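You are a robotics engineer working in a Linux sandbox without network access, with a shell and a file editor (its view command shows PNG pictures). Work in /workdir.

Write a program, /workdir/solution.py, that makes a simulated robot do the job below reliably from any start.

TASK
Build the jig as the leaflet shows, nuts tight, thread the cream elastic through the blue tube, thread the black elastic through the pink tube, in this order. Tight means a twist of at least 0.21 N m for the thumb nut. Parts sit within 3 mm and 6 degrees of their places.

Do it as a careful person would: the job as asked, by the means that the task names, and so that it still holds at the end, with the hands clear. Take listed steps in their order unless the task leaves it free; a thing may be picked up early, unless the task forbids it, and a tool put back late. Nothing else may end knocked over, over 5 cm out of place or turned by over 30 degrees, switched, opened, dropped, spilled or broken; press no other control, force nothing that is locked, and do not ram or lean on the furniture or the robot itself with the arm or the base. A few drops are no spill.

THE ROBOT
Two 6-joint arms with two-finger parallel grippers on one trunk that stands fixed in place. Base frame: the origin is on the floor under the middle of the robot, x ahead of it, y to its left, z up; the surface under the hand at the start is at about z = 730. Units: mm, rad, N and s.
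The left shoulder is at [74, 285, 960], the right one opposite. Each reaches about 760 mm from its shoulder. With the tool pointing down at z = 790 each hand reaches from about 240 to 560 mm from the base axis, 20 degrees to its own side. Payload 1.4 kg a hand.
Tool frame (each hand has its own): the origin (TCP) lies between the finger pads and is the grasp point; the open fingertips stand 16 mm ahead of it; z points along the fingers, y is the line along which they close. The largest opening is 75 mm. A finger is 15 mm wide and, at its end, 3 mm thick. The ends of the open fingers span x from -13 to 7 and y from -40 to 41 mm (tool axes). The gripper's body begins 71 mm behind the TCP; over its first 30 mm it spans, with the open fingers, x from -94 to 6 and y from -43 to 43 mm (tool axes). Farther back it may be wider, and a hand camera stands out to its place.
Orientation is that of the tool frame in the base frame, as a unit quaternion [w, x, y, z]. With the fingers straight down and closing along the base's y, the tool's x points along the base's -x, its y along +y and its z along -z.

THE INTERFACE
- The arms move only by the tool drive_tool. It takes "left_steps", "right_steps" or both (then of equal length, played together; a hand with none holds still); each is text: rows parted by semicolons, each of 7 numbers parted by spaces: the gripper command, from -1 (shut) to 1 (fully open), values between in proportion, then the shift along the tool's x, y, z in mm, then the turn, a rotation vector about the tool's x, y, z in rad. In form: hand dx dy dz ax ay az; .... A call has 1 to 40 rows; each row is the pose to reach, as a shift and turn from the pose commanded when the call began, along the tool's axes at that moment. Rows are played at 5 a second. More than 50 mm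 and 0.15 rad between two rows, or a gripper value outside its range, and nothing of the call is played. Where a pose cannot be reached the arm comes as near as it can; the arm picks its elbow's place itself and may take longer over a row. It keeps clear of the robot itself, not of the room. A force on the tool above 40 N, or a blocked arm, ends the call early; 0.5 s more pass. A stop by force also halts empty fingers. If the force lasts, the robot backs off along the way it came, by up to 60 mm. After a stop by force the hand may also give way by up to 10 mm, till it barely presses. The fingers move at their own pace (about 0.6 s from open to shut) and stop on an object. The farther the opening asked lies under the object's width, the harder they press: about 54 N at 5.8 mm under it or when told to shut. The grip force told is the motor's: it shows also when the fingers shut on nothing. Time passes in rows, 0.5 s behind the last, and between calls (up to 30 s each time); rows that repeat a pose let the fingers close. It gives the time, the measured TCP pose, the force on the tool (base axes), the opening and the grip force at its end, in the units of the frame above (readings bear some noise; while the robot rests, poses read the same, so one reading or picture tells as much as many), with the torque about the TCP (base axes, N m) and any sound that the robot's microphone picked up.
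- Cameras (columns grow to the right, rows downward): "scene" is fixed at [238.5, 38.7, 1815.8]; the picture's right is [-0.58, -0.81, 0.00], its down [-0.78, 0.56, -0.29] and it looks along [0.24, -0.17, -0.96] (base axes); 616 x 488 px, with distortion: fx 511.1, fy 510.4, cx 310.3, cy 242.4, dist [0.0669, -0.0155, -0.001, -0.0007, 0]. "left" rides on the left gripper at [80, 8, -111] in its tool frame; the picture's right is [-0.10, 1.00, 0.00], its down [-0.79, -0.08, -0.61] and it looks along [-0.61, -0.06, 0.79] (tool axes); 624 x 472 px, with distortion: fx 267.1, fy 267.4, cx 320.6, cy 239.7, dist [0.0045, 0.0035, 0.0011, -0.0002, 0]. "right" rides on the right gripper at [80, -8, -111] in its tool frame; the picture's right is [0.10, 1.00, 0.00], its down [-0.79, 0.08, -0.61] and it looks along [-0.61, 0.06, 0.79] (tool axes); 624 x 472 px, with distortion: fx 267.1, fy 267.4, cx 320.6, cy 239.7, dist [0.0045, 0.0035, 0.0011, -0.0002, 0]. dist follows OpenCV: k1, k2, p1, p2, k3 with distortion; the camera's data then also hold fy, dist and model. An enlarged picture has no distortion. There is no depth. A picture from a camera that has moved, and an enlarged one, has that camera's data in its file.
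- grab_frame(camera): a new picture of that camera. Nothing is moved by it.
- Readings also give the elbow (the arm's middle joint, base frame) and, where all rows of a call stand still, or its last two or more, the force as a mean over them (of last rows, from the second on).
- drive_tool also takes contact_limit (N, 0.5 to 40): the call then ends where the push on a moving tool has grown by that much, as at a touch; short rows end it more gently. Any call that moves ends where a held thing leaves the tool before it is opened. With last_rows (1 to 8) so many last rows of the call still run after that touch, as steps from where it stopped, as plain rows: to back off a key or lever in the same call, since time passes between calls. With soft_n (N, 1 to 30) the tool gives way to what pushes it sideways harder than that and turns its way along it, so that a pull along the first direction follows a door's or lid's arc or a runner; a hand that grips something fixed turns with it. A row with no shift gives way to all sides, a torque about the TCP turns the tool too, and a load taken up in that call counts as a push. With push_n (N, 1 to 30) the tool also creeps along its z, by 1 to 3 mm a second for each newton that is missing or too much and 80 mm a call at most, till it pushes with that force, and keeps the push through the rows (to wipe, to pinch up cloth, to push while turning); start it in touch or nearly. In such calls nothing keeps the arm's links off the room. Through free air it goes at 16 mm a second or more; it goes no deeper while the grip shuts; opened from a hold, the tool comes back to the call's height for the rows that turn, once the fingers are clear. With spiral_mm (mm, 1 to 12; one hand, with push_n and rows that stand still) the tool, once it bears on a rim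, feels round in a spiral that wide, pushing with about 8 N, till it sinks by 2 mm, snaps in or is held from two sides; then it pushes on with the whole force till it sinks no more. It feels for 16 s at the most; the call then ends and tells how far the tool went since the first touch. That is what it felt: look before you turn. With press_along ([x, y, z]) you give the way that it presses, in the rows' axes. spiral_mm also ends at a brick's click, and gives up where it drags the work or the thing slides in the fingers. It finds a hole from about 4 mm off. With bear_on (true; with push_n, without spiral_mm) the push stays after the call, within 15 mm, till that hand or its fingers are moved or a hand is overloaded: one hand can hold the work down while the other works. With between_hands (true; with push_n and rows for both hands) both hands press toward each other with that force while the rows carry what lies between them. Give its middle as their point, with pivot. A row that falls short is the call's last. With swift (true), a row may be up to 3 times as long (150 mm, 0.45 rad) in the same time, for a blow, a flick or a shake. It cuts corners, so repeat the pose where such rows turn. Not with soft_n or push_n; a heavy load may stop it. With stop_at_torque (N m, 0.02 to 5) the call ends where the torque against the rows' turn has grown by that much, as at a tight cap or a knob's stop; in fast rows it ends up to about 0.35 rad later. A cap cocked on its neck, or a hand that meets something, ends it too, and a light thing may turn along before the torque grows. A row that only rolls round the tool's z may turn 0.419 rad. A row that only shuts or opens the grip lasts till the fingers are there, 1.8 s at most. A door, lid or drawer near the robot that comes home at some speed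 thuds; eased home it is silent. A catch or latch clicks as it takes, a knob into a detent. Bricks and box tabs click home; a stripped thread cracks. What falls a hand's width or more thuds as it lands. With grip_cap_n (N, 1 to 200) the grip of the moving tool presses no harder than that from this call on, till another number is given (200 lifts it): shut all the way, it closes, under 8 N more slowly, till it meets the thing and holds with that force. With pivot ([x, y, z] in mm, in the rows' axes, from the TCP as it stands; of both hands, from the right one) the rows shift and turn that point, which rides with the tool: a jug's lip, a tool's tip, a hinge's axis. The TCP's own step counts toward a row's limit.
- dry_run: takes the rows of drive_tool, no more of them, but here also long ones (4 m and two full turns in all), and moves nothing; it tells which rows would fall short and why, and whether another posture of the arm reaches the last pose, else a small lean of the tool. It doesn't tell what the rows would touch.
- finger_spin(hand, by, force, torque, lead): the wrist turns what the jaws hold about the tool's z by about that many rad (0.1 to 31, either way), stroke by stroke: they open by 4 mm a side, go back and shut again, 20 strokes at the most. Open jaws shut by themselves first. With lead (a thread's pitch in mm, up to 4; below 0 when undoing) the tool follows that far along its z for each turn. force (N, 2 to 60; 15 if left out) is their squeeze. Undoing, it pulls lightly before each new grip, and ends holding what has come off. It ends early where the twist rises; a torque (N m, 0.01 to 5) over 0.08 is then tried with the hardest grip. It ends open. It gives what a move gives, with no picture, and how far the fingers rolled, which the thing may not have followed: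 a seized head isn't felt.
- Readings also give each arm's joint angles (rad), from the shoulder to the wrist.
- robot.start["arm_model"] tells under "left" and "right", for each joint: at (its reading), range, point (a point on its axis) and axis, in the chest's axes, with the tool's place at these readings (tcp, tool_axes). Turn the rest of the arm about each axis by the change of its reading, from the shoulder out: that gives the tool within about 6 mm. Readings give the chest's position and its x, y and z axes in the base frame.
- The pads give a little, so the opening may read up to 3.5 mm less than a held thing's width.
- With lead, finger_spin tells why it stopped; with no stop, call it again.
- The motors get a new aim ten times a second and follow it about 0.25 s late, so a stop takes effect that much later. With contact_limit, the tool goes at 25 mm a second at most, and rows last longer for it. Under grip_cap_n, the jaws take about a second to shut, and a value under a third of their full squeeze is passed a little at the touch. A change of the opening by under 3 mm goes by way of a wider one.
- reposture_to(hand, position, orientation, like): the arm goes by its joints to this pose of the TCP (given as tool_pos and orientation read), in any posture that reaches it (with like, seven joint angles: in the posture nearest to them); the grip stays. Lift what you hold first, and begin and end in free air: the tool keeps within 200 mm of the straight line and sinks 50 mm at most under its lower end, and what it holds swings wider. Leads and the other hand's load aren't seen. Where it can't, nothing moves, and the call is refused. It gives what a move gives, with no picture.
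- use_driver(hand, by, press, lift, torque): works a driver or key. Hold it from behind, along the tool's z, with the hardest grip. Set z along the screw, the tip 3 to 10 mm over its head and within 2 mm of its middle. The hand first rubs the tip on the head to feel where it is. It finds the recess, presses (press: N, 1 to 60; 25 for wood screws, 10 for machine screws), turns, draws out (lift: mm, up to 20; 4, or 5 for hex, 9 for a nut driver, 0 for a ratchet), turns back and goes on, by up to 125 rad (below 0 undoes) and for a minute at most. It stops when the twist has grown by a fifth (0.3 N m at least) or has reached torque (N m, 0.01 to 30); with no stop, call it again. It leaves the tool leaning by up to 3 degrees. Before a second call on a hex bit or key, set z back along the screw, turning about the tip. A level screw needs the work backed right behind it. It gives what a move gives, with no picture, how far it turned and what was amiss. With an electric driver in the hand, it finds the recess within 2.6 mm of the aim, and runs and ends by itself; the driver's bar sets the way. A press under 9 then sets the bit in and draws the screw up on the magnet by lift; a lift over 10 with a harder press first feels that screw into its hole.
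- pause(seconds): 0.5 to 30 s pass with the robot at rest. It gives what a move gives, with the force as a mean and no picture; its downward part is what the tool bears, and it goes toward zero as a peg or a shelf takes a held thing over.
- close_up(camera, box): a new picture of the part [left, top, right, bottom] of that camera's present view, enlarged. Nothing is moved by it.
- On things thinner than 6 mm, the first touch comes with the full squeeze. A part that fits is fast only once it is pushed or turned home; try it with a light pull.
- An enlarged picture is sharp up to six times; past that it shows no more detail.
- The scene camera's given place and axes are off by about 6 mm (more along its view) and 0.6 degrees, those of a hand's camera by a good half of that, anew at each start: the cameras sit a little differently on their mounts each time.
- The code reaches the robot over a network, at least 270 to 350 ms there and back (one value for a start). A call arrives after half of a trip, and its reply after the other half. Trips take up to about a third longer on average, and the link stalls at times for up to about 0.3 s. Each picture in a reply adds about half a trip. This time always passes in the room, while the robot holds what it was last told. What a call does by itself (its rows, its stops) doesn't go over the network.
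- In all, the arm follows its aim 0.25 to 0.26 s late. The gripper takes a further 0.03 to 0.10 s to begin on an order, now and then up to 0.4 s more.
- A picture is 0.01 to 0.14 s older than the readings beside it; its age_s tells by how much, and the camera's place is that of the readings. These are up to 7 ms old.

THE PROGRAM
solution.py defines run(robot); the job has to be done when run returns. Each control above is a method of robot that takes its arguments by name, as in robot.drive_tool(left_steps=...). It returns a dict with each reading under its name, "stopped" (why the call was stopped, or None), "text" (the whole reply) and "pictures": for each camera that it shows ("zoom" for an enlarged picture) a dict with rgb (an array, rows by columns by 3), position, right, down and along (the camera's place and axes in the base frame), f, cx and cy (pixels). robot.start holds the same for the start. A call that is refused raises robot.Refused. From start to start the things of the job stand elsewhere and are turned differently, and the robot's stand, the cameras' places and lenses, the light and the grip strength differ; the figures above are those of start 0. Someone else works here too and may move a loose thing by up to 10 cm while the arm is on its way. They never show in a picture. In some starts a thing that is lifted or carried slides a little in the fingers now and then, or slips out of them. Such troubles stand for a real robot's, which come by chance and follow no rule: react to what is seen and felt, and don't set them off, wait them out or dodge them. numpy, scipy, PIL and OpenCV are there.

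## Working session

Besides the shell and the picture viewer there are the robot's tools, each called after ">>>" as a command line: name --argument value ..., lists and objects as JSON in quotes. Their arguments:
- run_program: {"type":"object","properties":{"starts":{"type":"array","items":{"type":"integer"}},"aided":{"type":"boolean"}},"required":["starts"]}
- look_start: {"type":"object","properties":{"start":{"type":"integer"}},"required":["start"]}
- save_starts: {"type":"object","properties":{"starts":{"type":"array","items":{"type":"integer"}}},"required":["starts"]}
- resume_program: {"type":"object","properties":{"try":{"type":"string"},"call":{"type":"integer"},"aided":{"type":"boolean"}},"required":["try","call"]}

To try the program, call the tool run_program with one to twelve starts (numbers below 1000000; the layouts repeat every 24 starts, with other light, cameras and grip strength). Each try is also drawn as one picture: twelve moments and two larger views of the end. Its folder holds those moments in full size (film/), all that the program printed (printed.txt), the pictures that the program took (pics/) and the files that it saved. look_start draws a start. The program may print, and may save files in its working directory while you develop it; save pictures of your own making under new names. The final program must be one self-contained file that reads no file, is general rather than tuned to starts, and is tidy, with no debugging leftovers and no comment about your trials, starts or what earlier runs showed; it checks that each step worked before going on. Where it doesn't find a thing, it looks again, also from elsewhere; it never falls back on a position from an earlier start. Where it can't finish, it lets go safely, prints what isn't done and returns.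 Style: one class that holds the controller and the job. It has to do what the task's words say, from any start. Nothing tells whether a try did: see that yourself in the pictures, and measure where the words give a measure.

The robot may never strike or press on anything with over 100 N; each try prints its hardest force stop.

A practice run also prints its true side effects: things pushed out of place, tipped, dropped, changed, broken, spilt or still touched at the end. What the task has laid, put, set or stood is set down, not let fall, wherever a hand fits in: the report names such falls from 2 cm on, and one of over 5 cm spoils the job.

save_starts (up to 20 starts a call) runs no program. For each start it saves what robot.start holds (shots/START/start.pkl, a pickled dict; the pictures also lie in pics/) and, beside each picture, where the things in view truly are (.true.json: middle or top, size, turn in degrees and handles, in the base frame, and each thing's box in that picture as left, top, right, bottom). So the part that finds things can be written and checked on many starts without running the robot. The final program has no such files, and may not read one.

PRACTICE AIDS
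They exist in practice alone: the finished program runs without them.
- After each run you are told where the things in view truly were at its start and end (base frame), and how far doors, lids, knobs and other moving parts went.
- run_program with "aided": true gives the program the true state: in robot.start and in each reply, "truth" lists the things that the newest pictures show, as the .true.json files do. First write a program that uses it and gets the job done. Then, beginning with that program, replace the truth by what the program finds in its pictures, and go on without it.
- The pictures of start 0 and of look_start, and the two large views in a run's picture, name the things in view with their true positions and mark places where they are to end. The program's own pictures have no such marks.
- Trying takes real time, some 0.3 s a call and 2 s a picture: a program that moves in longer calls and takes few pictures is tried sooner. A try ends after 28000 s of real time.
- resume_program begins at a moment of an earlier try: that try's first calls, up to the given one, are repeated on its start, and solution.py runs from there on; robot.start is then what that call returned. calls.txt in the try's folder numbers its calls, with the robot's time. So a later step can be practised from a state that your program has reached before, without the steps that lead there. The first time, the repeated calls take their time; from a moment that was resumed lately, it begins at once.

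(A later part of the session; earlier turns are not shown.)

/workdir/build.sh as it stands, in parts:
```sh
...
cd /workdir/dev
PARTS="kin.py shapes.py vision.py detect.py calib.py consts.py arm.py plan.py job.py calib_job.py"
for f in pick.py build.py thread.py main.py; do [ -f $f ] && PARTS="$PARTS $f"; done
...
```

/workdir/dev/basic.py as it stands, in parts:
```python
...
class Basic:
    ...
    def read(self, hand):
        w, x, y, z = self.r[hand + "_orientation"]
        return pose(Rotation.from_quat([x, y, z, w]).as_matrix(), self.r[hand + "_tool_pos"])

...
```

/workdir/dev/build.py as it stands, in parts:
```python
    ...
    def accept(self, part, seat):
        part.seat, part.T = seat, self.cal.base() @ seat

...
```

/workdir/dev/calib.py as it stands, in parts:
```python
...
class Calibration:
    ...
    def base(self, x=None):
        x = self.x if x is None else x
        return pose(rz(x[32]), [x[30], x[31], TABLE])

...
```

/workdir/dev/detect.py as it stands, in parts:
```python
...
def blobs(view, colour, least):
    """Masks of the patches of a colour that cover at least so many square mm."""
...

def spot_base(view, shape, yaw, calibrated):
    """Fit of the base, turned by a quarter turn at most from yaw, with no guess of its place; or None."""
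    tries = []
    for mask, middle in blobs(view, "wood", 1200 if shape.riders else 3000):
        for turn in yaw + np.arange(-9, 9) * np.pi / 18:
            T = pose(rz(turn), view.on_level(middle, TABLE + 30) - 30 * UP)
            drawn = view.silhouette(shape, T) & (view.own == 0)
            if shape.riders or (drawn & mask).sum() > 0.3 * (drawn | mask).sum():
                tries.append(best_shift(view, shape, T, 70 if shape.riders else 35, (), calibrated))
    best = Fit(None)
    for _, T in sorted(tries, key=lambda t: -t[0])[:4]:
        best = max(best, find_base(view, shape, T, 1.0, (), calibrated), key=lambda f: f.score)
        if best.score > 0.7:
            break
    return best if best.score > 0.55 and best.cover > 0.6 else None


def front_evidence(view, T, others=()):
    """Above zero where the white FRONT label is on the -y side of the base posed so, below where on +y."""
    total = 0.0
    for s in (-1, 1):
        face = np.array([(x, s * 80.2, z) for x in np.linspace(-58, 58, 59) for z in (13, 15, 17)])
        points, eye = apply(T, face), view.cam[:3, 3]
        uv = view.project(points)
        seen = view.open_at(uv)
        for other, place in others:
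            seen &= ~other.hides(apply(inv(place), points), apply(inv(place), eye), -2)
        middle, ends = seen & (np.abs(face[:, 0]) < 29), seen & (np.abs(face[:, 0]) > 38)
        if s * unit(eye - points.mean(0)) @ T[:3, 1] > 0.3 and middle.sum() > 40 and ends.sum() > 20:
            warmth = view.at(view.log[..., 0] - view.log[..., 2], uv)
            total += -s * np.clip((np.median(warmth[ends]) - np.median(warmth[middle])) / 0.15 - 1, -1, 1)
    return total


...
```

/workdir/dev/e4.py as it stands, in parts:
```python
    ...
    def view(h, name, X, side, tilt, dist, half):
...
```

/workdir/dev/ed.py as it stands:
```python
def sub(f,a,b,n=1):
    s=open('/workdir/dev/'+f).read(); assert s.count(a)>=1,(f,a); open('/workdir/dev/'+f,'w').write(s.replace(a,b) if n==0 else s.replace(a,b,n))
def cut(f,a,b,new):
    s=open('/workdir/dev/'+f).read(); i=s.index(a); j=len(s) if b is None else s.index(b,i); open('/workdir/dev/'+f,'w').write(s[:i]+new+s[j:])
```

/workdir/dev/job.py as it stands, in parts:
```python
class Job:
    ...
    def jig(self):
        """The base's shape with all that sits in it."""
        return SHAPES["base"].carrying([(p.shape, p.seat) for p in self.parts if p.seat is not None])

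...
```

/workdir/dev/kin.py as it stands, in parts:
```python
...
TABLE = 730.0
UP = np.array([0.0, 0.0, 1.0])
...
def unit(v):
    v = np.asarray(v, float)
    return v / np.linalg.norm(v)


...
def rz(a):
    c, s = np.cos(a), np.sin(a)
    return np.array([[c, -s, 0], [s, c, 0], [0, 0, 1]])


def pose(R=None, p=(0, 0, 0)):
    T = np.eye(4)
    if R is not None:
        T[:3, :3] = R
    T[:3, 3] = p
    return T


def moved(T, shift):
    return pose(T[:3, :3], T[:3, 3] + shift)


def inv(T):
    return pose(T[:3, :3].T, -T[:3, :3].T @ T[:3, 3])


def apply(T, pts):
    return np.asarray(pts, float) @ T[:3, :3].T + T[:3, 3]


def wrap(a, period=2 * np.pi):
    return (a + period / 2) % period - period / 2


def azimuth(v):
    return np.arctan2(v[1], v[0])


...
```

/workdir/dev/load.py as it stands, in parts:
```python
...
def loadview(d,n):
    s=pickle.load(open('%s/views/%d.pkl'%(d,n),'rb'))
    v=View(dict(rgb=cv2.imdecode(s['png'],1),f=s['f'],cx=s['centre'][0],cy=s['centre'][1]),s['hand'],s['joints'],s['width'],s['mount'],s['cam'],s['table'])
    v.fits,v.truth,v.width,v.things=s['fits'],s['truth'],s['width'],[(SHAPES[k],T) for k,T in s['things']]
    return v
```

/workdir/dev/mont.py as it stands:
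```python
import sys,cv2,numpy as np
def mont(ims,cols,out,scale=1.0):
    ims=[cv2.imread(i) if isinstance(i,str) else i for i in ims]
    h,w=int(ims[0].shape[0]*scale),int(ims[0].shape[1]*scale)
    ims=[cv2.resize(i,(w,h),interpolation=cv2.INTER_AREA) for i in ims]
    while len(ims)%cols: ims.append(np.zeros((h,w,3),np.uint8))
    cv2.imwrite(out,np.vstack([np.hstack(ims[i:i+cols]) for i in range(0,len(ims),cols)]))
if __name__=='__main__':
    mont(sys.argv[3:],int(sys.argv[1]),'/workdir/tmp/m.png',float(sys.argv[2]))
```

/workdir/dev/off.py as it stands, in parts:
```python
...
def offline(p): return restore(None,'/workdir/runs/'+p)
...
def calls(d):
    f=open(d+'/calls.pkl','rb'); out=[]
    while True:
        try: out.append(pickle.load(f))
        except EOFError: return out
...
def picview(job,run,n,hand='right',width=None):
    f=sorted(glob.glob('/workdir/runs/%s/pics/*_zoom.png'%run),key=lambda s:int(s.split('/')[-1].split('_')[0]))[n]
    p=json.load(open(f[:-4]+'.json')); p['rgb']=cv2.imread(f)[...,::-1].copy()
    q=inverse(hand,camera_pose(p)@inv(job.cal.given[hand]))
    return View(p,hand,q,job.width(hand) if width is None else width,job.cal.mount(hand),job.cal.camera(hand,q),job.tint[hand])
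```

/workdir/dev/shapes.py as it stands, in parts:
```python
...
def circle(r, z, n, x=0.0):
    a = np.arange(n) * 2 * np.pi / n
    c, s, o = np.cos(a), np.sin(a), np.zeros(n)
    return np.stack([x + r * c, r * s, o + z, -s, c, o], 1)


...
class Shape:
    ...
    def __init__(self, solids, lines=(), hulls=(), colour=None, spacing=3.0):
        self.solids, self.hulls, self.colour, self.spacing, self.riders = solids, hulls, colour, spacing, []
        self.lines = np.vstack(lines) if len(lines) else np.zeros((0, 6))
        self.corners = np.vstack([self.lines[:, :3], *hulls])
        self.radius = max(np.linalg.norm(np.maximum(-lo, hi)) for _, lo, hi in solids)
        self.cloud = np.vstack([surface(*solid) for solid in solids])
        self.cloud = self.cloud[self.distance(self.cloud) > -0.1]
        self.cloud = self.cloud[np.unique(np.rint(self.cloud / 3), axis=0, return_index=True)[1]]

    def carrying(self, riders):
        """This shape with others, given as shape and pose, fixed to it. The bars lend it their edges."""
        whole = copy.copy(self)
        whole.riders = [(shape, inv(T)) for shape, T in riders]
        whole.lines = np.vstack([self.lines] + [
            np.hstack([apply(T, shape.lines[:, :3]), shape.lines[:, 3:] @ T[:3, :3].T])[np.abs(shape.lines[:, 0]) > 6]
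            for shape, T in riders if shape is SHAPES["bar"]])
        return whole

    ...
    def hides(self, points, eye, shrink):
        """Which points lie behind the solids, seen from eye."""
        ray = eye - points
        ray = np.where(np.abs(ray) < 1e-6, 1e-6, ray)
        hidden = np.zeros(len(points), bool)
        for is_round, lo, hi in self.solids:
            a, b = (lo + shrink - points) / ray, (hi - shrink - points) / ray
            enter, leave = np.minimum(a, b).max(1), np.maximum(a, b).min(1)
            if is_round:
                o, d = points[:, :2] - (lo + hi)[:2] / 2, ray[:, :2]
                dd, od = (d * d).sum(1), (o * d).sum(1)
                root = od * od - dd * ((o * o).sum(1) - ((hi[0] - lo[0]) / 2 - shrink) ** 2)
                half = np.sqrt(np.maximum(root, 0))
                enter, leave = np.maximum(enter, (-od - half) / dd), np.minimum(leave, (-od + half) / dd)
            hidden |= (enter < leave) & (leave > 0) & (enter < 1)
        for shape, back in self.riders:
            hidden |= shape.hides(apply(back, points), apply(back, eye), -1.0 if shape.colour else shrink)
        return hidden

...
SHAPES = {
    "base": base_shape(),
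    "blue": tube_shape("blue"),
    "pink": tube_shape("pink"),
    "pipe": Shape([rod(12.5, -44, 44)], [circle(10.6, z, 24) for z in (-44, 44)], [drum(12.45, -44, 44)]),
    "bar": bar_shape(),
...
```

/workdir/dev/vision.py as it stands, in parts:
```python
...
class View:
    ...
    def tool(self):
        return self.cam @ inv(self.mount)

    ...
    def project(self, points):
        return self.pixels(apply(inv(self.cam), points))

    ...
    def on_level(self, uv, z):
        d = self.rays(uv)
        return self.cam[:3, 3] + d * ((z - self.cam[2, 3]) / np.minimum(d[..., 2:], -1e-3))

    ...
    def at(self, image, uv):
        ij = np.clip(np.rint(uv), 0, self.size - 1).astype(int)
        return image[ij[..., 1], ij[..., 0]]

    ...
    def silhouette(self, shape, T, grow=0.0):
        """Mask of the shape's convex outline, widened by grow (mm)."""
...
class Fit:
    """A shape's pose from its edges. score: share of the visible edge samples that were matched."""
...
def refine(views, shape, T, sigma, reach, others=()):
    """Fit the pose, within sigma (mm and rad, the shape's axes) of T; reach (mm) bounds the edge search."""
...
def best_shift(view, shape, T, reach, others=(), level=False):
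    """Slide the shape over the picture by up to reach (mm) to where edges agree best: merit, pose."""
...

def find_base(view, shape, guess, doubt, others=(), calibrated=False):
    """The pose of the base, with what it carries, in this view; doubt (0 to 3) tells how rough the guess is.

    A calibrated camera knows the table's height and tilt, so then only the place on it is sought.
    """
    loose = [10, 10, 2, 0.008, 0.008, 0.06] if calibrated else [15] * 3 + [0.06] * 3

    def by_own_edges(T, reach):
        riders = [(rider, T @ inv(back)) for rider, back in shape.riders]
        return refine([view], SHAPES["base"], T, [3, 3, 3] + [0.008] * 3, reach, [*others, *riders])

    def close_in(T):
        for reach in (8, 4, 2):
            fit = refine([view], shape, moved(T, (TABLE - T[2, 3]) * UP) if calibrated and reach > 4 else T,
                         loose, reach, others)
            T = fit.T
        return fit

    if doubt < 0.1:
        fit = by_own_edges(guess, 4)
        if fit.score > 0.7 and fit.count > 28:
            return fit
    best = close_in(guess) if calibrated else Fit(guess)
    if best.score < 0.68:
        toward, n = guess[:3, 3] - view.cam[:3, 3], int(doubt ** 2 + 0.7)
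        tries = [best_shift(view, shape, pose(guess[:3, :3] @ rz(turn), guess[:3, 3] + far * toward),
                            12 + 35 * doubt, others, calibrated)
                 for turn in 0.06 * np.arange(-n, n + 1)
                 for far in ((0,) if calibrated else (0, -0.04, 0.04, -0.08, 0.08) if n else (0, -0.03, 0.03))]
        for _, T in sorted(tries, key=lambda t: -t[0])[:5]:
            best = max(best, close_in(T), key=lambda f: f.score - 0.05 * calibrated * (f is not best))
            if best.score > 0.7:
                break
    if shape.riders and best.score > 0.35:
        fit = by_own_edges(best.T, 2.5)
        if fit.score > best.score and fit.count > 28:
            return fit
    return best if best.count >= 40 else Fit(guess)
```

```bash
cd /workdir; cat dev/load.py dev/pics.py dev/show.py dev/sum.py; ls runs/030_start0 | head -30; grep -n "look right" runs/030_start0/log.txt | tail -14; tail -12 runs/030_start0/log.txt | cut -c1-200
```

```text
import sys,pickle,time,glob
sys.path.insert(0,'/workdir/dev')
from mont import mont
for _f in ('kin','shapes','vision','calib'): exec(compile(open(f'/workdir/dev/{_f}.py').read(),_f+'.py','exec'))
import os
if os.path.exists('/workdir/dev/detect.py'): exec(compile(open('/workdir/dev/detect.py').read(),'detect.py','exec'))
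np.set_printoptions(precision=2,suppress=True,linewidth=170)
def rd(r,h):
    w,x,y,z=r[h+'_orientation']; return pose(Rotation.from_quat([x,y,z,w]).as_matrix(),r[h+'_tool_pos'])
def mounts(d):
    _s=pickle.load(open('/workdir/shots/%s/start.pkl'%d.split('start')[-1],'rb'))
    return {h:inv(rd(_s,h))@camera_pose(_s['pictures'][h]) for h in SIDE}
def loadcal(d):
    cal=Calibration(mounts(d)); cal.x,cal.P=pickle.load(open(d+'/cal.pkl','rb')); return cal
def mkview(s,cal,table=None):
    h=s['cam']; q=inverse(h,camera_pose(s['pic'])@inv(cal.given[h]))
    return View(s['pic'],h,q,s['read'][h+'_width'],cal.mount(h),cal.camera(h,q),table)
def overlay(v,items,own=True):
    im=v.rgb[...,::-1].copy()
    if own: cv2.drawContours(im,cv2.findContours(v.own,cv2.RETR_LIST,cv2.CHAIN_APPROX_NONE)[0],-1,(255,0,255),1)
    for sh,T in items:
        for u in visible_edges(v,sh,T)[1]: cv2.circle(im,tuple((u*16).astype(int)),12,(0,0,255) if sh.colour=='yellow' else (0,255,255),-1,cv2.LINE_AA,4)
    return im
def truthT(t): return pose(rz(np.radians(t['yaw'])),[*t['centre'][:2],730 if t['name']=='jig base' else t['centre'][2]])
def rundir(x):
    if x.startswith('s'): return sorted(glob.glob('/workdir/runs/*_start%s'%x[1:])+glob.glob('/workdir/runs/*_start%s_*'%x[1:]))[-1]
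    return sorted(glob.glob('/workdir/runs/'+x[1:]+'*'))[-1]
def loadview(d,n):
    s=pickle.load(open('%s/views/%d.pkl'%(d,n),'rb'))
    v=View(dict(rgb=cv2.imdecode(s['png'],1),f=s['f'],cx=s['centre'][0],cy=s['centre'][1]),s['hand'],s['joints'],s['width'],s['mount'],s['cam'],s['table'])
    v.fits,v.truth,v.width,v.things=s['fits'],s['truth'],s['width'],[(SHAPES[k],T) for k,T in s['things']]
    return v
"""pics.py run v1 v2 ...: the n-th zoom pictures of a try (raw) -> tmp/m.png"""
import sys,glob
sys.path.insert(0,'/workdir/dev')
from mont import mont
f=sorted(glob.glob('/workdir/runs/%s/pics/*_zoom.png'%sys.argv[1]),key=lambda s:int(s.split('/')[-1].split('_')[0]))
mont([f[int(n)] for n in sys.argv[2:]],min(3,len(sys.argv)-2),'/workdir/tmp/m.png',0.8)
"""show.py run n1 n2 ... [-s scale] [-c cols] [-r raw]: overlay the last fit of each kind on the saved views -> tmp/m.png"""
import sys
exec(open('/workdir/dev/load.py').read())
if __name__=='__main__':
    a=sys.argv[1:]; opt={'-s':0.8,'-c':3,'-r':0}
    for k in opt:
        if k in a: i=a.index(k); opt[k]=float(a[i+1]); del a[i:i+2]
    ims=[]; d=None
    for x in a:
        if not x.lstrip('-').isdigit(): d=rundir(x); continue
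        n=int(x)
        if n<0: n+=len(glob.glob(d+'/views/*.pkl'))
        v=loadview(d,n); last={}
        for k,T,s in v.fits: last[k]=(T,s)
        im=v.rgb[...,::-1].copy() if opt['-r'] else overlay(v,[(SHAPES[k],v.cam@T) for k,(T,s) in last.items()])
        cv2.putText(im,'%s v%d '%(d.split('/')[-1],n)+' '.join('%s %.2f'%(k,s) for k,(T,s) in last.items()),(4,462),0,0.55,(255,255,255),2); ims.append(im)
    mont(ims,min(int(opt['-c']),len(ims)),'/workdir/tmp/m.png',opt['-s'])
"""sum.py runprefix: short account of each try's log"""
import sys,glob,re
for d in sorted(glob.glob('/workdir/runs/%s*'%sys.argv[1])):
    try: L=open(d+'/log.txt').read().split('\n')
    except Exception: continue
    print('==',d.split('/')[-1], ' '.join('%s@%s/%s'%(l.split()[3][:5],l.split()[0].split('.')[0],l.split()[4]) for l in L if 'CHECKPOINT' in l), [l.split('END')[1][:9] for l in L if ' END ' in l])
    last=None
    for i,l in enumerate(L):
        if '!!' in l:
            m=l.split('!!')[1].split(' ',2)
            if m[2]!=last or '!!' not in L[i-1]: print('   ',l[:12],m[1],m[2])
            last=m[2]
        elif l.startswith('Traceback'): print('   ','\n    '.join(x for x in L[i:i+60] if x and not x.startswith(' ') and 'Traceback' not in x and ' #' not in x[:12])[:300]); print('   ',[x.strip()[-40:] for x in L[i:i+60] if x.startswith('  File') and 'inner' not in x][-3:])
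        elif 'TEXT' in l and 'torque grew' not in l and 'left the tool' not in l and 'stops so far' not in l: print('   ',re.sub(r' +',' ',l)[:170])
calls.pkl
log.txt
pics
printed.txt
solution.py
state_117.pkl
state_163.pkl
state_186.pkl
state_214.pkl
state_23.pkl
state_34.pkl
state_54.pkl
state_72.pkl
views
617: 623.2 #284      look right v74 zoom 2.1 cpu 0.0
621: 627.8 #286      look right v75 zoom 1.7 cpu 0.0
625: 637.3 #288       look right v76 zoom 1.0 cpu 0.0
627: 640.0 #290       look right v77 zoom 1.0 cpu 0.0
629: 643.3 #292       look right v78 zoom 1.0 cpu 0.0
631: 646.0 #294       look right v79 zoom 1.0 cpu 0.0
644: 669.5 #296     look right v80 zoom 1.9 cpu 0.0
649: 673.3 #298      look right v81 zoom 2.1 cpu 0.0
653: 678.1 #300      look right v82 zoom 1.7 cpu 0.0
663: 692.7 #304     look right v83 zoom 1.8 cpu 0.0
666: 698.3 #308     look right v84 zoom 2.0 cpu 0.0
671: 715.5 #314     look right v85 zoom 2.1 cpu 0.0
676: 731.4 #320     look right v86 zoom 2.0 cpu 0.0
681: 747.5 #326     look right v87 zoom 2.0 cpu 1.2
 711.0 #312     line right [468.7 -117.6 834.5|z 0.00 0.00 -1.00] off [ 3.9 -5.2 16.3] 1.2deg F [ 2.8  0.1 11.8] w 53.40 -> True
 715.5 #314     look right v85 zoom 2.1 cpu 0.0
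 715.5 #314     base_in v85 0.05 -> [-0.9  0.7 -0.2  0.2  0.3 -0. ] fit(0.44 n61 c0.17 [476.5 -150.2 731.0|z 0.00 0.00 1.00]) cpu 1.2
 720.5 #316     settle right [464.5 -117.7 834.1|z 0.00 0.00 -1.00] off [ 9.8  1.8 15.1] 3.5deg F [-3.9  3.9 21.7] w 53.70 -> 18.49
 725.4 #317     travel right [464.7 -117.2 869.5|z 0.00 0.00 -1.00] off [  1.9  -7.1 -10.6] 1.1deg F [-3.7 -1.9 -0.3] w 53.60 -> None cpu 0.3
 726.9 #318     line right [464.7 -117.2 834.5|z 0.00 0.00 -1.00] off [  0.7  -2.8 -11.1] 1.1deg F [-0.1  0.5  0.6] w 53.60 -> True
 731.4 #320     look right v86 zoom 2.0 cpu 0.0
 731.4 #320     base_in v86 0.05 -> None fit(0.37 n208 c0.80 [486.6 -147.7 728.2|z -0.00 0.01 1.00]) cpu 1.0
 736.2 #322     settle right [464.7 -117.2 834.5|z 0.00 0.00 -1.00] off [-11.2 -11.7  -2. ] 3.7deg F [-4.9 -5.9 -2.9] w 54.80 -> 16.97
 741.3 #323     travel right [464.7 -117.2 869.5|z 0.00 0.00 -1.00] off [ 5.4  1.5 -0.5] 1.2deg F [-2.9 -1.6 -0.2] w 53.90 -> None cpu 0.3
 743.0 #324     line right [464.7 -117.2 834.5|z 0.00 0.00 -1.00] off [ 1.1  0.2 -4.6] 0.6deg F [-0.5 -0.7  1.9] w 53.90 -> True
 747.5 #326     look right v87 zoom 2.0 cpu 1.2
```

```bash
cd /workdir; python3 dev/pics.py 030_start0 62 63 64 65 66 67
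```

```text
(no output)
```

View /workdir/tmp/m.png

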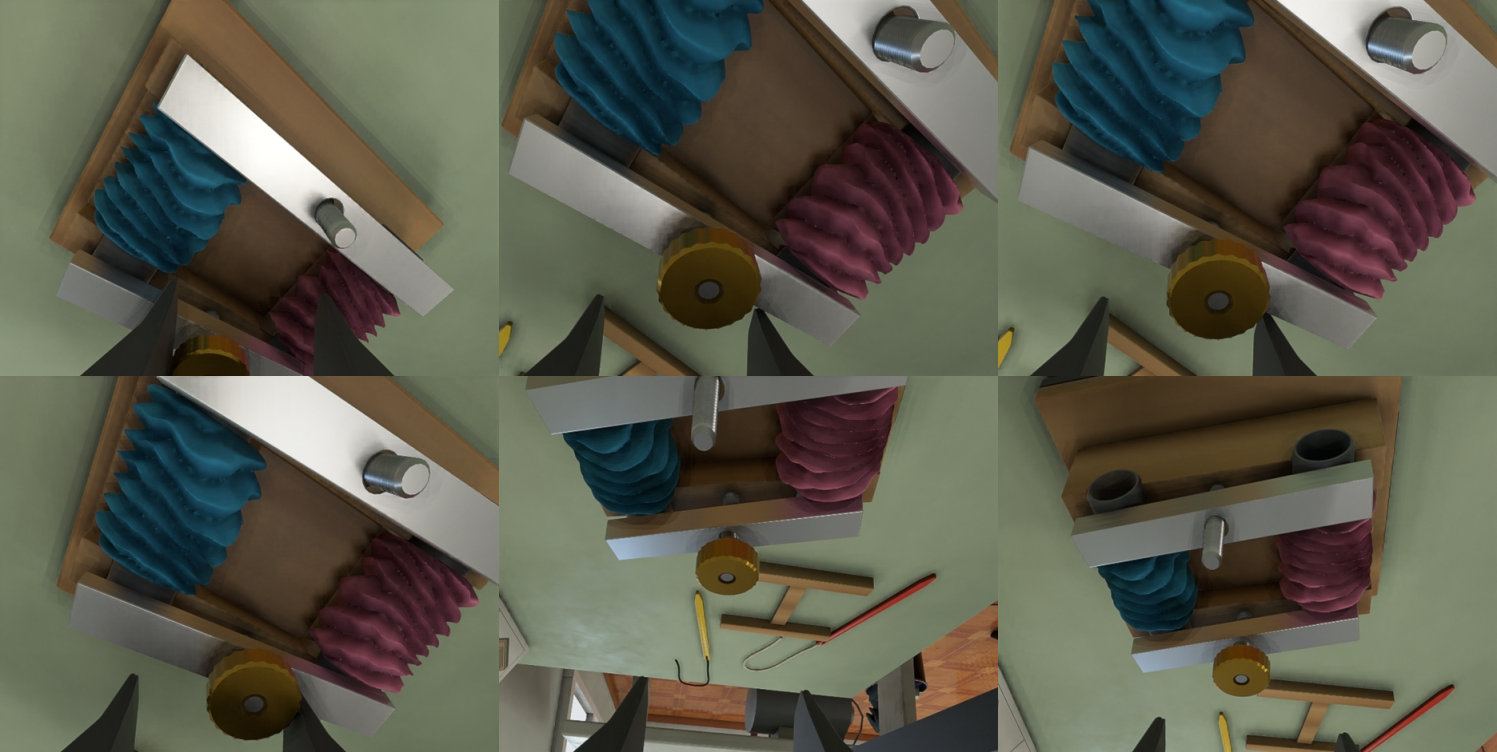

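```bash
cd /workdir; grep -n "run_down" runs/030_start0/log.txt | head -3; n=$(grep -n "run_down" runs/030_start0/log.txt | head -1 | cut -d: -f1); sed -n "$n,$((n+42))p" runs/030_start0/log.txt | cut -c1-190
```

```text
545: 490.2 #236    run_down right nut@451,-88 [34.5 0.0 89.7|z 0.00 0.00 1.00]
571: 566.1 #265    !! run_down the thumb nut isn't between the fingers
660: 678.1 #300    run_down right nut@460,-114 [34.5 0.0 89.7|z 0.00 0.00 1.00]
 490.2 #236    run_down right nut@451,-88 [34.5 0.0 89.7|z 0.00 0.00 1.00]
 495.4 #238     look right v61 zoom 1.9 cpu 0.0
 495.4 #238     base_in v61 0.05 -> [-4.1 -2.2 -2.3 -0.3  0.3  0.3] fit(0.74 n68 c0.19 [456.2 -127.2 727.5|z -0.00 0.00 1.00]) cpu 1.1
 500.0 #240     settle right [453.0 -91.9 832.0|z 0.00 0.00 -1.00] off [-4.3 -0.3 -0.7] 1.0deg F [2.1 1.2 0.1] w 53.60 -> 4.45
 502.2 #241     fingers right 0 -> 28.50
 502.2 #241     stroke right [451.9 -89.2 831.0|z 0.01 0.00 -1.00] 3.52
 511.1 #242     stroke -> False
 512.5 #243     fingers right 54 -> 54.20
 519.8 #245     look right v62 zoom 1.8 cpu 0.0
 519.8 #245     base_in v62 0.05 -> [ 4.3 -0.7  3.3 -0.3 -0.7  0.5] fit(0.91 n92 c0.24 [454.0 -118.2 733.3|z -0.00 -0.01 1.00]) cpu 1.2
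 524.6 #247     settle right [450.7 -85.4 838.2|z 0.00 0.00 -1.00] off [-14.5  37.3  11.2] 7.7deg F [ 0.1  1.2 -1.3] w 54.40 -> 42.52
 530.2 #248     travel right [451.0 -88.4 869.5|z 0.00 0.00 -1.00] off [ 2.4 -0.8  4.6] 1.2deg F [-4.3 -1.9 -0.2] w 54.40 -> None cpu 0.7
 531.9 #249     line right [451.0 -88.4 834.5|z 0.00 0.00 -1.00] off [-0.2  0.9  1.1] 0.8deg F [-1.8 -0.7 -0.1] w 54.40 -> True
 536.5 #251     look right v63 zoom 1.8 cpu 0.0
 536.5 #251     base_in v63 0.05 -> [ 0.4  0.4 -2.   0.6 -0.3  0.1] fit(0.61 n64 c0.18 [453.2 -122.4 727.8|z 0.01 -0.01 1.00]) cpu 0.9
 541.1 #253     settle right [451.9 -88.7 832.7|z 0.00 0.00 -1.00] off [-12.3  17.8  -0.7] 4.5deg F [-5.6 11.1  1.4] w 54.40 -> 22.46
 545.9 #254     travel right [451.2 -88.5 869.5|z 0.00 0.00 -1.00] off [ 3.2 -5.1  2. ] 0.4deg F [-4.  -2.2 -0.2] w 54.40 -> None cpu 0.3
 547.6 #255     line right [451.2 -88.5 834.5|z 0.00 0.00 -1.00] off [ 0.2 -2.7 -1.3] 0.4deg F [0.1 0.  0.7] w 54.40 -> True
 552.0 #257     look right v64 zoom 1.9 cpu 0.0
 552.0 #257     base_in v64 0.05 -> [-1.4  1.8 -4.   0.   0.4  0.1] fit(0.51 n57 c0.16 [459.4 -127.9 726.0|z 0.00 0.01 1.00]) cpu 1.0
 556.7 #259     settle right [456.5 -93.1 830.3|z 0.00 0.00 -1.00] off [-5.6  2.1 -1.8] 2.3deg F [-4.9  9.   3.6] w 54.40 -> 6.53
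 558.6 #261     look right v65 zoom 1.9 cpu 0.0
 558.6 #261     base_in v65 0.05 -> None fit(0.34 n218 c0.80 [467.9 -135.8 729.8|z -0.01 0.01 1.00]) cpu 0.8
 563.1 #263     settle right [458.2 -92.3 834.5|z 0.00 0.00 -1.00] off [ 1.2 -0.4  0.3] 0.9deg F [-3.  -1.8 -0.3] w 54.40 -> 1.34
 564.6 #264     fingers right 0 -> 0.00
 566.1 #265     fingers right 54 -> 54.40
 566.1 #265    !! run_down the thumb nut isn't between the fingers
 566.1 #265   !! screw_nut the thumb nut isn't between the fingers
the thumb nut isn't between the fingers
 566.1 #265   free_hands
 567.8 #266    line right [461.0 -85.4 886.8|z 0.02 -0.00 -1.00] off [ 0.5 -1.2  2.6] 0.6deg F [-1.1  0.4 -1.4] w 54.40 -> True
 567.8 #266   screw_nut 34.50
 567.8 #266    inspect nut@458,-92 [34.5 0.0 89.7|z 0.00 0.00 1.00]
 567.8 #266     viewpoint right [ 459.5 -106.   819.7] 220 4.89 0.75
 570.8 #267      travel right [458.7 -146.2 922.4|z -0.05 0.64 -0.77] off [ 3.3 -6.2 -3.5] 1.2deg F [4.2 0.1 0.9] w 54.40 -> None cpu 0.1
 570.8 #268     look right v66 zoom 1.9 cpu 0.0
 570.8 #268     base_in v66 0.05 -> None fit(0.29 n191 c0.55 [466.2 -126.8 724.5|z 0.00 0.01 1.00]) cpu 0.6
 570.8 #268     look_at_base
 570.8 #268      viewpoint right [ 461.3 -126.6  765. ] 290 None
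 574.1 #269       travel right [460.5 -180.6 930.7|z -0.02 0.42 -0.91] off [-1.1  0.  -2.2] 0.4deg F [-0.1 -0.1 -1.5] w 54.40 -> None cpu 0.1
 574.1 #270      look right v67 zoom 2.1 cpu 0.0
 574.1 #270      base_in v67 1.00 -> None fit(0.23 n359 c0.99 [463.5 -83.4 730.4|z -0.00 0.00 1.00]) cpu 1.5
 574.1 #270      viewpoint right [ 461.3 -126.6  765. ] 380 None
```

```bash
cd /workdir; cat > tmp/a1.py <<'E'
exec(open('/workdir/dev/off.py').read())
for run,st in (('030_start0','214'),('030_start2',None),('030_start4',None),('030_start5',None),('030_start3',None)):
    S=sorted(glob.glob('runs/%s/state_*.pkl'%run),key=lambda s:int(s.split('_')[-1][:-4]))
    job=offline(S[7][5:])
    C=calls('runs/'+run); out=[]
    for name,kw,r,stack in C:
        if stack and stack[-1] in('run_down','stroke'):
            job.reply=r; T=job.tool('right')
            out.append('%s%.0f'%('R' if stack[-1]=='run_down' else 's',T[2,3]-730))
    print(run,' '.join(out)[:900])
E
python3 tmp/a1.py
```

```text
030_start0 R103 s100 R101 R103 R103 R103 R103 R104 R122 R101 R99
030_start2 R106 s105 R106 s105 R105 s104 R105 s105 R105 s104 R104 s106 R105 s105 R105 s104 R105 s106 R105 s104 R105 s107 R105 s106 s107 s106 s107 s107 s107 s107 s106 R104 s103 R104 s104 R105 s105 R106 s104 R105 s104 R106 s104 R105 s104 R105 s104 R105 s104 R105 s104 R106 s105 R105 s105 R106 s106 s106 s105 s105 s105 s105
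030_start4 R106 s105 R106 s105 R105 s106 R105 s105 R104 s105 R105 s104 R106 s104 R104 s105 R105 s106 R105 s104 R106 s105 R104 s105 s105 s105 s105 s105 R105 s104 R106 s105 R104 s104 R105 s104 R106 s104 R105 s104 R104 s103 R106 s105 R106 s105 R105 s103 R104 s103 R106 s105 s105 s105 s105 s105
030_start5 R103 s105 R103 s102 R105 s103 R104 s103 R103 s102 R105 s104 R104 s103 R105 s104 R104 s103 R104 s103 R105 s104 R105 s103 s104 s104 s104 s104 R102 s104 R103 s105 R104 s102 R105 s104 R104 s102 R103 s102 R105 s104 R105 s104 R104 s103 R106 s105 R104 s103 R104 s104 s104 s105 s105 s105
030_start3 R107 s105 R106 s104 R105 s104 R105 s104 R105 s104 R105 s104 R105 s103 R105 s103 R104 s103 R105 s103 R105 s104 R105 s103 s103 s103 s103 s103 R105 s104 R105 s104 R105 s104 R105 s103 R104 s106 R105 s104 R104 s104 R105 s104 R105 s104 R104 s106 R105 s104 R105 s103 s103 s103 s103 s103
```

```bash
cd /workdir; cat > tmp/a2.py <<'E'
import pickle,glob,numpy as np
for d in sorted(glob.glob('runs/030_*')+glob.glob('runs/026_*')):
    F=sorted(glob.glob(d+'/views/*.pkl'),key=lambda s:int(s.split('/')[-1][:-4]))
    if len(F)<60: continue
    for f in F[::-1]:
        t=pickle.load(open(f,'rb'))['truth']
        if not t: continue
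        b=[x for x in t if x['name']=='jig base']; bars=[x for x in t if 'bar' in x['name']]; nuts=[x for x in t if 'nut' in x['name']]
        if b and len(bars)==2:
            print(d[5:],f.split('/')[-1],[(round((x['yaw']-b[0]['yaw'])%180-90,1),round(x['centre'][2]-730,1)) for x in bars],[round(x['centre'][2]-730,1) for x in nuts]); break
E
python3 tmp/a2.py; python3 - <<'E'
import pickle
t=pickle.load(open('/workdir/runs/030_start2/views/60.pkl','rb'))['truth']
for x in t[:3]: print(x)
E
```

```text
030_start1 93.pkl [(-90.0, 76.0), (-90.0, 75.0)] [90.0, 89.0]
030_start11 148.pkl [(-89.0, 75.0), (-90.0, 75.0)] [89.0, 89.0]
030_start2 134.pkl [(-90.0, 75.0), (-90.0, 75.0)] [89.0, 89.0]
030_start3 130.pkl [(-89.0, 75.0), (-90.0, 75.0)] [89.0, 89.0]
030_start4 147.pkl [(-90.0, 75.0), (-90.0, 75.0)] [89.0, 89.0]
030_start5 85.pkl [(-90.0, 76.0), (-90.0, 75.0)] [89.0, 90.0]
030_start7 95.pkl [(85.0, 6.0), (38.0, 6.0)] [8.0, 8.0]
030_start8 61.pkl [(-89.0, 101.0), (-89.0, 76.0)] [8.0, 8.0]
{'name': 'jig base', 'centre': [455.0, -157.0, 782.0], 'size': [130.0, 160.0, 104.0], 'yaw': 95.0, 'tilt': 0, 'foot_top_z': [730.0, 834.0]}
{'name': 'bunched blue tube', 'centre': [499.0, -152.0, 788.0], 'size': [45.0, 45.0, 48.0], 'yaw': -175.0, 'tilt': 90, 'foot_top_z': [760.0, 815.0]}
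{'name': 'guide pipe', 'centre': [499.0, -153.0, 788.0], 'size': [25.0, 25.0, 88.0], 'yaw': 5.0, 'tilt': 90, 'foot_top_z': [773.0, 802.0]}
```

```bash
cd /workdir/dev; python3 - <<'E'
from ed import *
sub('shapes.py','''        """This shape with others, given as shape and pose, fixed to it. The bars lend it their edges."""
        whole = copy.copy(self)
        whole.riders = [(shape, inv(T)) for shape, T in riders]
''','''        """This shape with others, given as shape and pose, fixed to it. The bars lend it their edges;
        in bare they only hide its own."""
        whole = copy.copy(self)
        whole.riders = [(shape, inv(T)) for shape, T in riders]
        whole.bare = copy.copy(whole)
''')
sub('shapes.py','''        self.solids, self.hulls, self.colour, self.spacing, self.riders = solids, hulls, colour, spacing, []
''','''        self.solids, self.hulls, self.colour, self.spacing = solids, hulls, colour, spacing
        self.riders, self.bare = [], self
''')
sub('shapes.py','''apply(back, eye), -1.0 if shape.colour else shrink)''','''apply(back, eye),
                                  -1.0 if shape.colour or self.bare.bare is not self.bare else shrink)''') if 0 else None
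cut('vision.py','def find_base(',None,'''def find_base(view, shape, guess, doubt, others=(), calibrated=False):
    """The pose of the base, with what it carries, in this view; doubt (0 to 3) tells how rough the guess is.

    A calibrated camera knows the table's height and tilt, so then only the place on it is sought.
    The bars' edges help in the search, but a bar may be turned on its stud, so the base's own count first.
    """
    loose = [10, 10, 2, 0.008, 0.008, 0.06] if calibrated else [15] * 3 + [0.06] * 3

    def by_own_edges(T, reach):
        riders = [(rider, T @ inv(back)) for rider, back in shape.riders]
        fit = refine([view], SHAPES["base"], T, [3, 3, 3] + [0.008] * 3, reach, [*others, *riders])
        return fit if fit.count > 28 else Fit(T)

    def close_in(model, T):
        for reach in (8, 4, 2):
            fit = refine([view], model, moved(T, (TABLE - T[2, 3]) * UP) if calibrated and reach > 4 else T,
                         loose, reach, others)
            T = fit.T
        if shape.riders and fit.score > 0.3:
            own = by_own_edges(T, 2.5)
            if own.score > fit.score:
                return own
        return fit if fit.count >= 40 else Fit(guess)

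    if doubt < 0.1:
        fit = by_own_edges(guess, 4)
        if fit.score > 0.7:
            return fit
    best = close_in(shape, guess) if calibrated else Fit(guess)
    toward, n = guess[:3, 3] - view.cam[:3, 3], int(doubt ** 2 + 0.7)
    for model in [shape, shape.bare][:1 + (len(shape.lines) > len(shape.bare.lines))]:
        if best.score < 0.68:
            tries = [best_shift(view, model, pose(guess[:3, :3] @ rz(turn), guess[:3, 3] + far * toward),
                                12 + 35 * doubt, others, calibrated)
                     for turn in 0.06 * np.arange(-n, n + 1)
                     for far in ((0,) if calibrated else (0, -0.04, 0.04, -0.08, 0.08) if n else (0, -0.03, 0.03))]
            for _, T in sorted(tries, key=lambda t: -t[0])[:5]:
                best = max(best, close_in(model, T), key=lambda f: f.score - 0.05 * calibrated * (f is not best))
                if best.score > 0.7:
                    break
    return best
''')
E
cd /workdir; cat > tmp/a3.py <<'E'
exec(open('/workdir/dev/off.py').read())
job=offline('030_start0/state_214.pkl')
nut=[p for p in job.parts if p.kind=='nut'][0]; job.accept(nut,pose(None,[34.5,0,96]))
print(job.cal.base()[:2,3],np.degrees(job.cal.x[32]))
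for n,doubt in ((65,1),(66,1),(66,3),(67,1),(67,3),(68,3),(74,3),(75,3)):
    v=picview(job,'030_start0',n,width=54.4); t=time.time()
    f=find_base(v,job.jig(),job.cal.base(),doubt,(),True)
    print(n,doubt,round(f.score,2),f.count,f.T[:3,3],np.degrees(azimuth(f.T[:3,0])).round(1),round(time.time()-t,1))
for n in (69,70,71,72,76,77,78,79):
    v=picview(job,'030_start0',n,width=0); t=time.time()
    f=spot_base(v,job.jig(),job.cal.x[32],True)
    print(n,None if f is None else (round(f.score,2),f.count,f.T[:3,3],np.degrees(azimuth(f.T[:3,0])).round(1)),round(time.time()-t,1))
E
python3 tmp/a3.py; python3 dev/pics.py 030_start0 67 68 69 70 71 72
```

```text
[ 453.06 -122.71] 94.31599217071064
65 1 0.41 92 [ 452.56 -122.03  729.24] 94.8 2.7
66 1 0.44 41 [ 479.41 -138.86  729.6 ] 90.4 2.3
66 3 0.74 38 [ 469.08 -143.8   730.54] 106.4 3.2
67 1 0.49 117 [ 473.2  -135.84  727.05] 100.0 2.3
67 3 0.6 114 [ 463.13 -144.    730.2 ] 106.5 4.9
68 3 0.7 227 [ 468.99 -146.39  728.87] 106.3 1.6
74 3 0.58 117 [ 463.09 -143.36  729.81] 106.4 4.8
75 3 0.68 220 [ 469.56 -146.21  730.04] 106.3 6.1
69 None 5.2
70 None 8.0
71 None 2.7
72 None 10.5
76 None 4.7
77 None 7.6
78 None 2.4
79 None 2.3
```

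View /workdir/tmp/m.png

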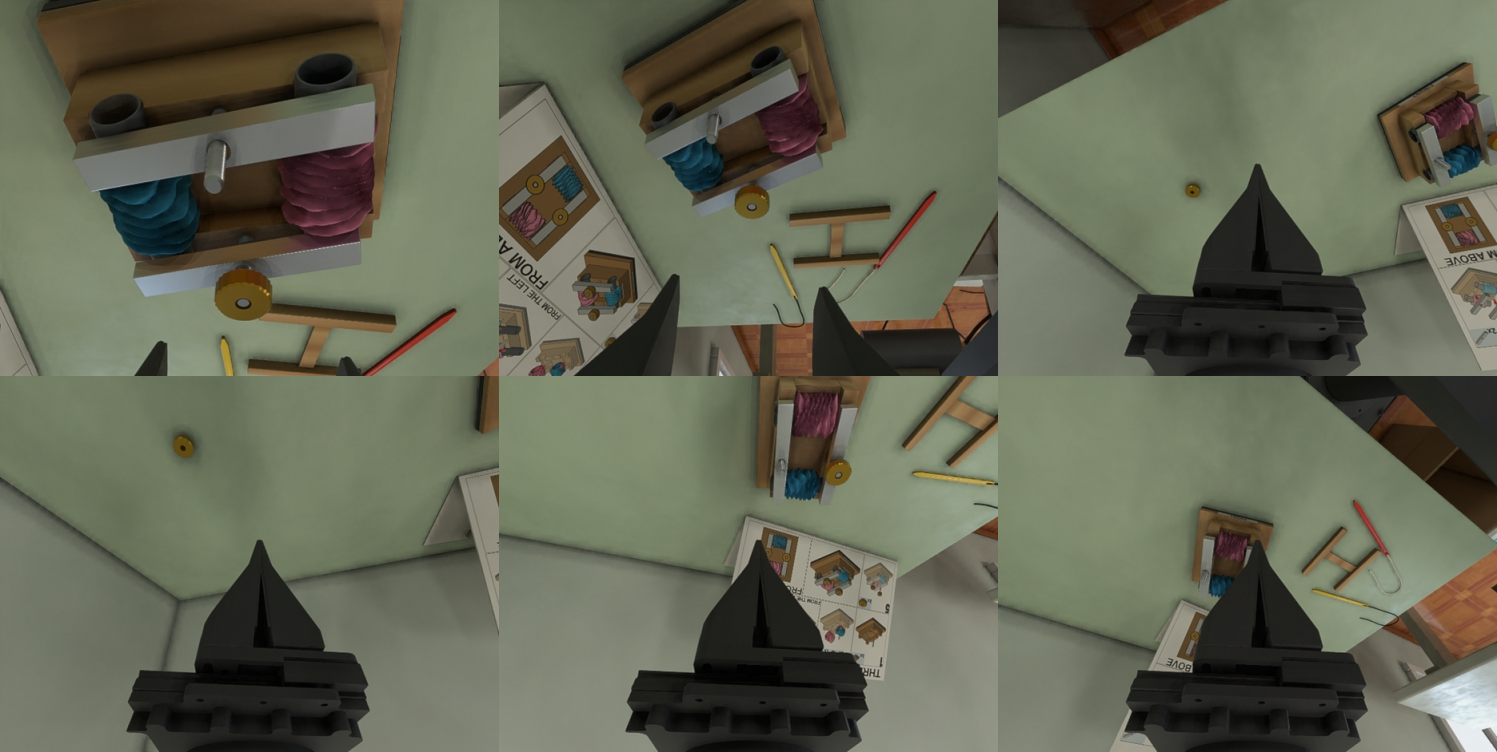

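```bash
cd /workdir/dev; python3 - <<'E'
from ed import *
cut('detect.py','def spot_base(','def front_evidence','''def spot_base(view, shape, yaw, calibrated):
    """Fit of the base, turned by a quarter turn at most from yaw, with no guess of its place; or None."""
    tries, tubes = [], [(rider.colour, inv(back)[:3, 3]) for rider, back in shape.riders if rider.colour in ("blue", "pink")]
    for colour, anchor in tubes or [("wood", 30 * UP)]:
        for mask, middle in blobs(view, colour, 800 if tubes else 3000):
            for turn in yaw + np.arange(-9, 9) * np.pi / 18:
                T = pose(rz(turn), view.on_level(middle, TABLE + anchor[2]) - rz(turn) @ anchor)
                drawn = view.silhouette(shape, T) & (view.own == 0)
                if (drawn & (view.colour("table") > 0.5)).sum() < 0.25 * drawn.sum() if tubes else (
                        (drawn & mask).sum() > 0.3 * (drawn | mask).sum()):
                    tries.append(best_shift(view, shape.bare, T, 20 if tubes else 35, (), calibrated))
    best = Fit(None)
    for _, T in sorted(tries, key=lambda t: -t[0])[:4]:
        best = max(best, find_base(view, shape, T, 1.0, (), calibrated), key=lambda f: f.score)
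        if best.score > 0.7:
            break
    return best if best.score > 0.55 and best.cover > (0.2 if tubes else 0.6) else None


''')
E
cd /workdir; sed -i 's/^for n,doubt in .*/for n,doubt in ():/; s/for n in (69,/for n in (68,69,/' tmp/a3.py; python3 tmp/a3.py
```

```text
[ 453.06 -122.71] 94.31599217071064
68 (np.float64(0.7), 217, array([ 468.9 , -146.49,  729.74]), np.float64(106.2)) 1.2
69 (np.float64(0.76), 249, array([ 463.38, -146.32,  723.3 ]), np.float64(106.3)) 1.5
70 None 0.0
71 (np.float64(0.75), 155, array([ 463.85, -148.55,  728.01]), np.float64(105.8)) 1.0
72 (np.float64(0.69), 156, array([ 467.68, -143.97,  728.46]), np.float64(106.4)) 8.5
76 (np.float64(0.75), 252, array([ 462.66, -146.78,  723.76]), np.float64(106.4)) 1.5
77 None 0.0
78 (np.float64(0.79), 104, array([ 455.79, -150.81,  724.75]), np.float64(105.8)) 1.2
79 (np.float64(0.7), 160, array([ 467.25, -142.57,  728.72]), np.float64(106.3)) 9.5
```

```bash
cd /workdir; cat > tmp/a4.py <<'E'
exec(open('/workdir/dev/load.py').read())
import collections
res=collections.defaultdict(list)
for d in sorted(glob.glob('runs/030_*')):
    F=sorted(glob.glob(d+'/views/*.pkl'),key=lambda s:int(s.split('/')[-1][:-4]))[:60]
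    for f in F:
        s=pickle.load(open(f,'rb')); fits=[x for x in s['fits'] if x[0]=='base']
        b=[x for x in (s['truth'] or []) if x['name']=='jig base']
        if not fits or not b or fits[-1][2]<0.6: continue
        v=loadview(d,int(f.split('/')[-1][:-4])); T=v.cam@fits[-1][1]
        if abs(wrap(azimuth(T[:3,0])-np.radians(b[0]['yaw'])))>1.5: T=T@pose(rz(np.pi))
        e=front_evidence(v,T,[x for x in v.things if x[0] is not SHAPES['base']])
        if e: 
            eye=apply(inv(T),v.cam[:3,3]); res[d].append('%s%.1f(%.1f)'%('F' if eye[1]<0 else 'B',e,abs(unit(eye-[0,np.sign(eye[1])*80,15])[1])))
    print(d[5:],' '.join(res[d][:14]))
E
python3 tmp/a4.py
```

```text
030_start0 
030_start1 B0.7(0.4) B1.0(0.6) B1.0(0.3) B1.0(0.4)
030_start10 B0.8(0.5) B0.9(0.3)
030_start11 F1.0(0.3)
030_start2 
030_start3 F1.0(0.5) F1.0(0.5) F1.0(0.3)
030_start4 F1.0(0.5) F1.0(0.3) B0.8(0.3)
030_start5 F1.0(0.7)
030_start6 F1.0(0.5) F1.0(0.7)
030_start7 B-0.1(0.4) B-0.5(0.4) B-0.1(0.4) B1.0(0.3) B1.0(0.3)
030_start8 F1.0(0.4) F1.0(0.3) F1.0(0.4)
030_start9 B0.9(0.5) B1.0(0.7) B1.0(0.3)
```

```bash
cd /workdir; cat > tmp/a5.py <<'E'
exec(open('/workdir/dev/load.py').read())
ims=[]
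for d in ('runs/030_start7','runs/030_start5','runs/030_start9'):
    F=sorted(glob.glob(d+'/views/*.pkl'),key=lambda s:int(s.split('/')[-1][:-4]))[:60]; k=0
    for f in F:
        s=pickle.load(open(f,'rb')); fits=[x for x in s['fits'] if x[0]=='base']
        b=[x for x in (s['truth'] or []) if x['name']=='jig base']
        if not fits or not b or fits[-1][2]<0.6: continue
        v=loadview(d,int(f.split('/')[-1][:-4])); T=v.cam@fits[-1][1]
        if abs(wrap(azimuth(T[:3,0])-np.radians(b[0]['yaw'])))>1.5: T=T@pose(rz(np.pi))
        e=front_evidence(v,T,[x for x in v.things if x[0] is not SHAPES['base']])
        if e and k<(2 if '7' in d else 1):
            k+=1; im=v.rgb[...,::-1].copy(); sgn=np.sign(apply(inv(T),v.cam[:3,3])[1])
            uv=v.project(apply(T,[(x,sgn*80.2,15) for x in np.linspace(-58,58,15)]))
            for u in uv: cv2.circle(im,tuple(u.astype(int)),1,(0,255,255),-1)
            w=v.at(v.log[...,0]-v.log[...,2],uv); print(d,round(e,1),w,v.at(v.log[...,1],uv).round(1)); ims.append(im)
mont(ims,4,'/workdir/tmp/m.png',0.6)
E
python3 tmp/a5.py
```

```text
runs/030_start7 -0.1 [0.69 0.56 0.52 0.51 0.52 0.53 0.52 0.51 0.54 0.54 0.55 0.59 0.66 0.69 0.71] [4.5 4.3 4.3 4.2 4.2 4.3 4.3 4.2 4.2 4.2 4.2 4.  4.  4.  3.9]
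runs/030_start7 -0.5 [0.59 0.57 0.55 0.75 0.51 0.53 0.53 0.52 0.54 0.55 0.62 0.71 0.83 0.75 0.75] [4.5 4.5 4.4 4.1 4.1 4.2 4.2 4.2 4.2 4.1 4.1 3.9 3.8 3.9 3.8]
runs/030_start5 1.0 [0.77 0.76 0.72 0.28 0.28 0.27 0.33 0.28 0.34 0.28 0.28 0.29 0.75 0.73 0.73] [4.  4.1 4.2 4.6 4.6 4.6 3.6 4.6 3.7 4.5 4.5 4.5 4.  4.1 4.2]
runs/030_start9 0.9 [0.7  0.63 0.54 0.69 0.61 0.57 0.67 0.66 0.62 0.57 0.57 0.69 0.69 0.67 0.61] [4.1 4.2 4.2 4.1 4.2 4.2 4.3 4.3 4.3 4.2 4.  4.1 4.1 4.2 4.2]
```

View /workdir/tmp/m.png

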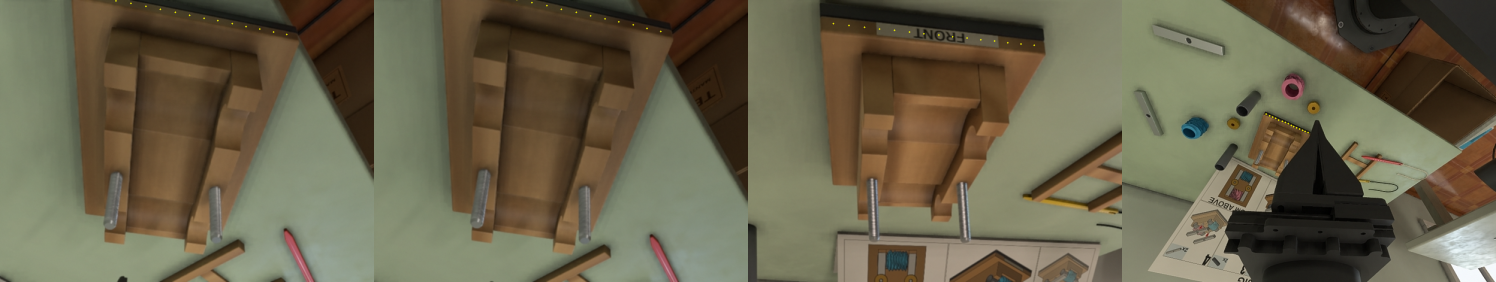

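```bash
cd /workdir; ls shots | tr '\n' ' '; python3 - <<'E'
import json,glob,numpy as np,collections
R=collections.defaultdict(list)
for s in range(12):
    T={}
    for f in glob.glob('/workdir/shots/%d/pics/*scene*.true.json'%s)+glob.glob('/workdir/shots/%d/*scene*.true.json'%s):
        t=json.load(open(f)); t=t if isinstance(t,list) else t.get('things',t)
        for x in t:
            c=np.array(x.get('centre',x.get('middle')));  left=any(k in x['name'] for k in('bodkin','elastic'))
            R[x['name']].append(int(np.hypot(c[0]-60,c[1]-(300 if left else -300))))
for k,v in R.items(): print(k,sorted(v))
E
grep -h "search right\|!! search" runs/030_*/log.txt | cut -c1-120 | head -20
```

```text
0 1 10 11 2 3 4 5 6 7 8 9  295.1 #135       search right bar@594,-488
 157.1 #66      search right pink@507,-275
 384.5 #170       search right bar@651,-378
 433.3 #193       search right bar@619,-503Traceback (most recent call last):
  File "<stdin>", line 9, in <module>
IndexError: too many indices for array: array is 0-dimensional, but 1 were indexed
```

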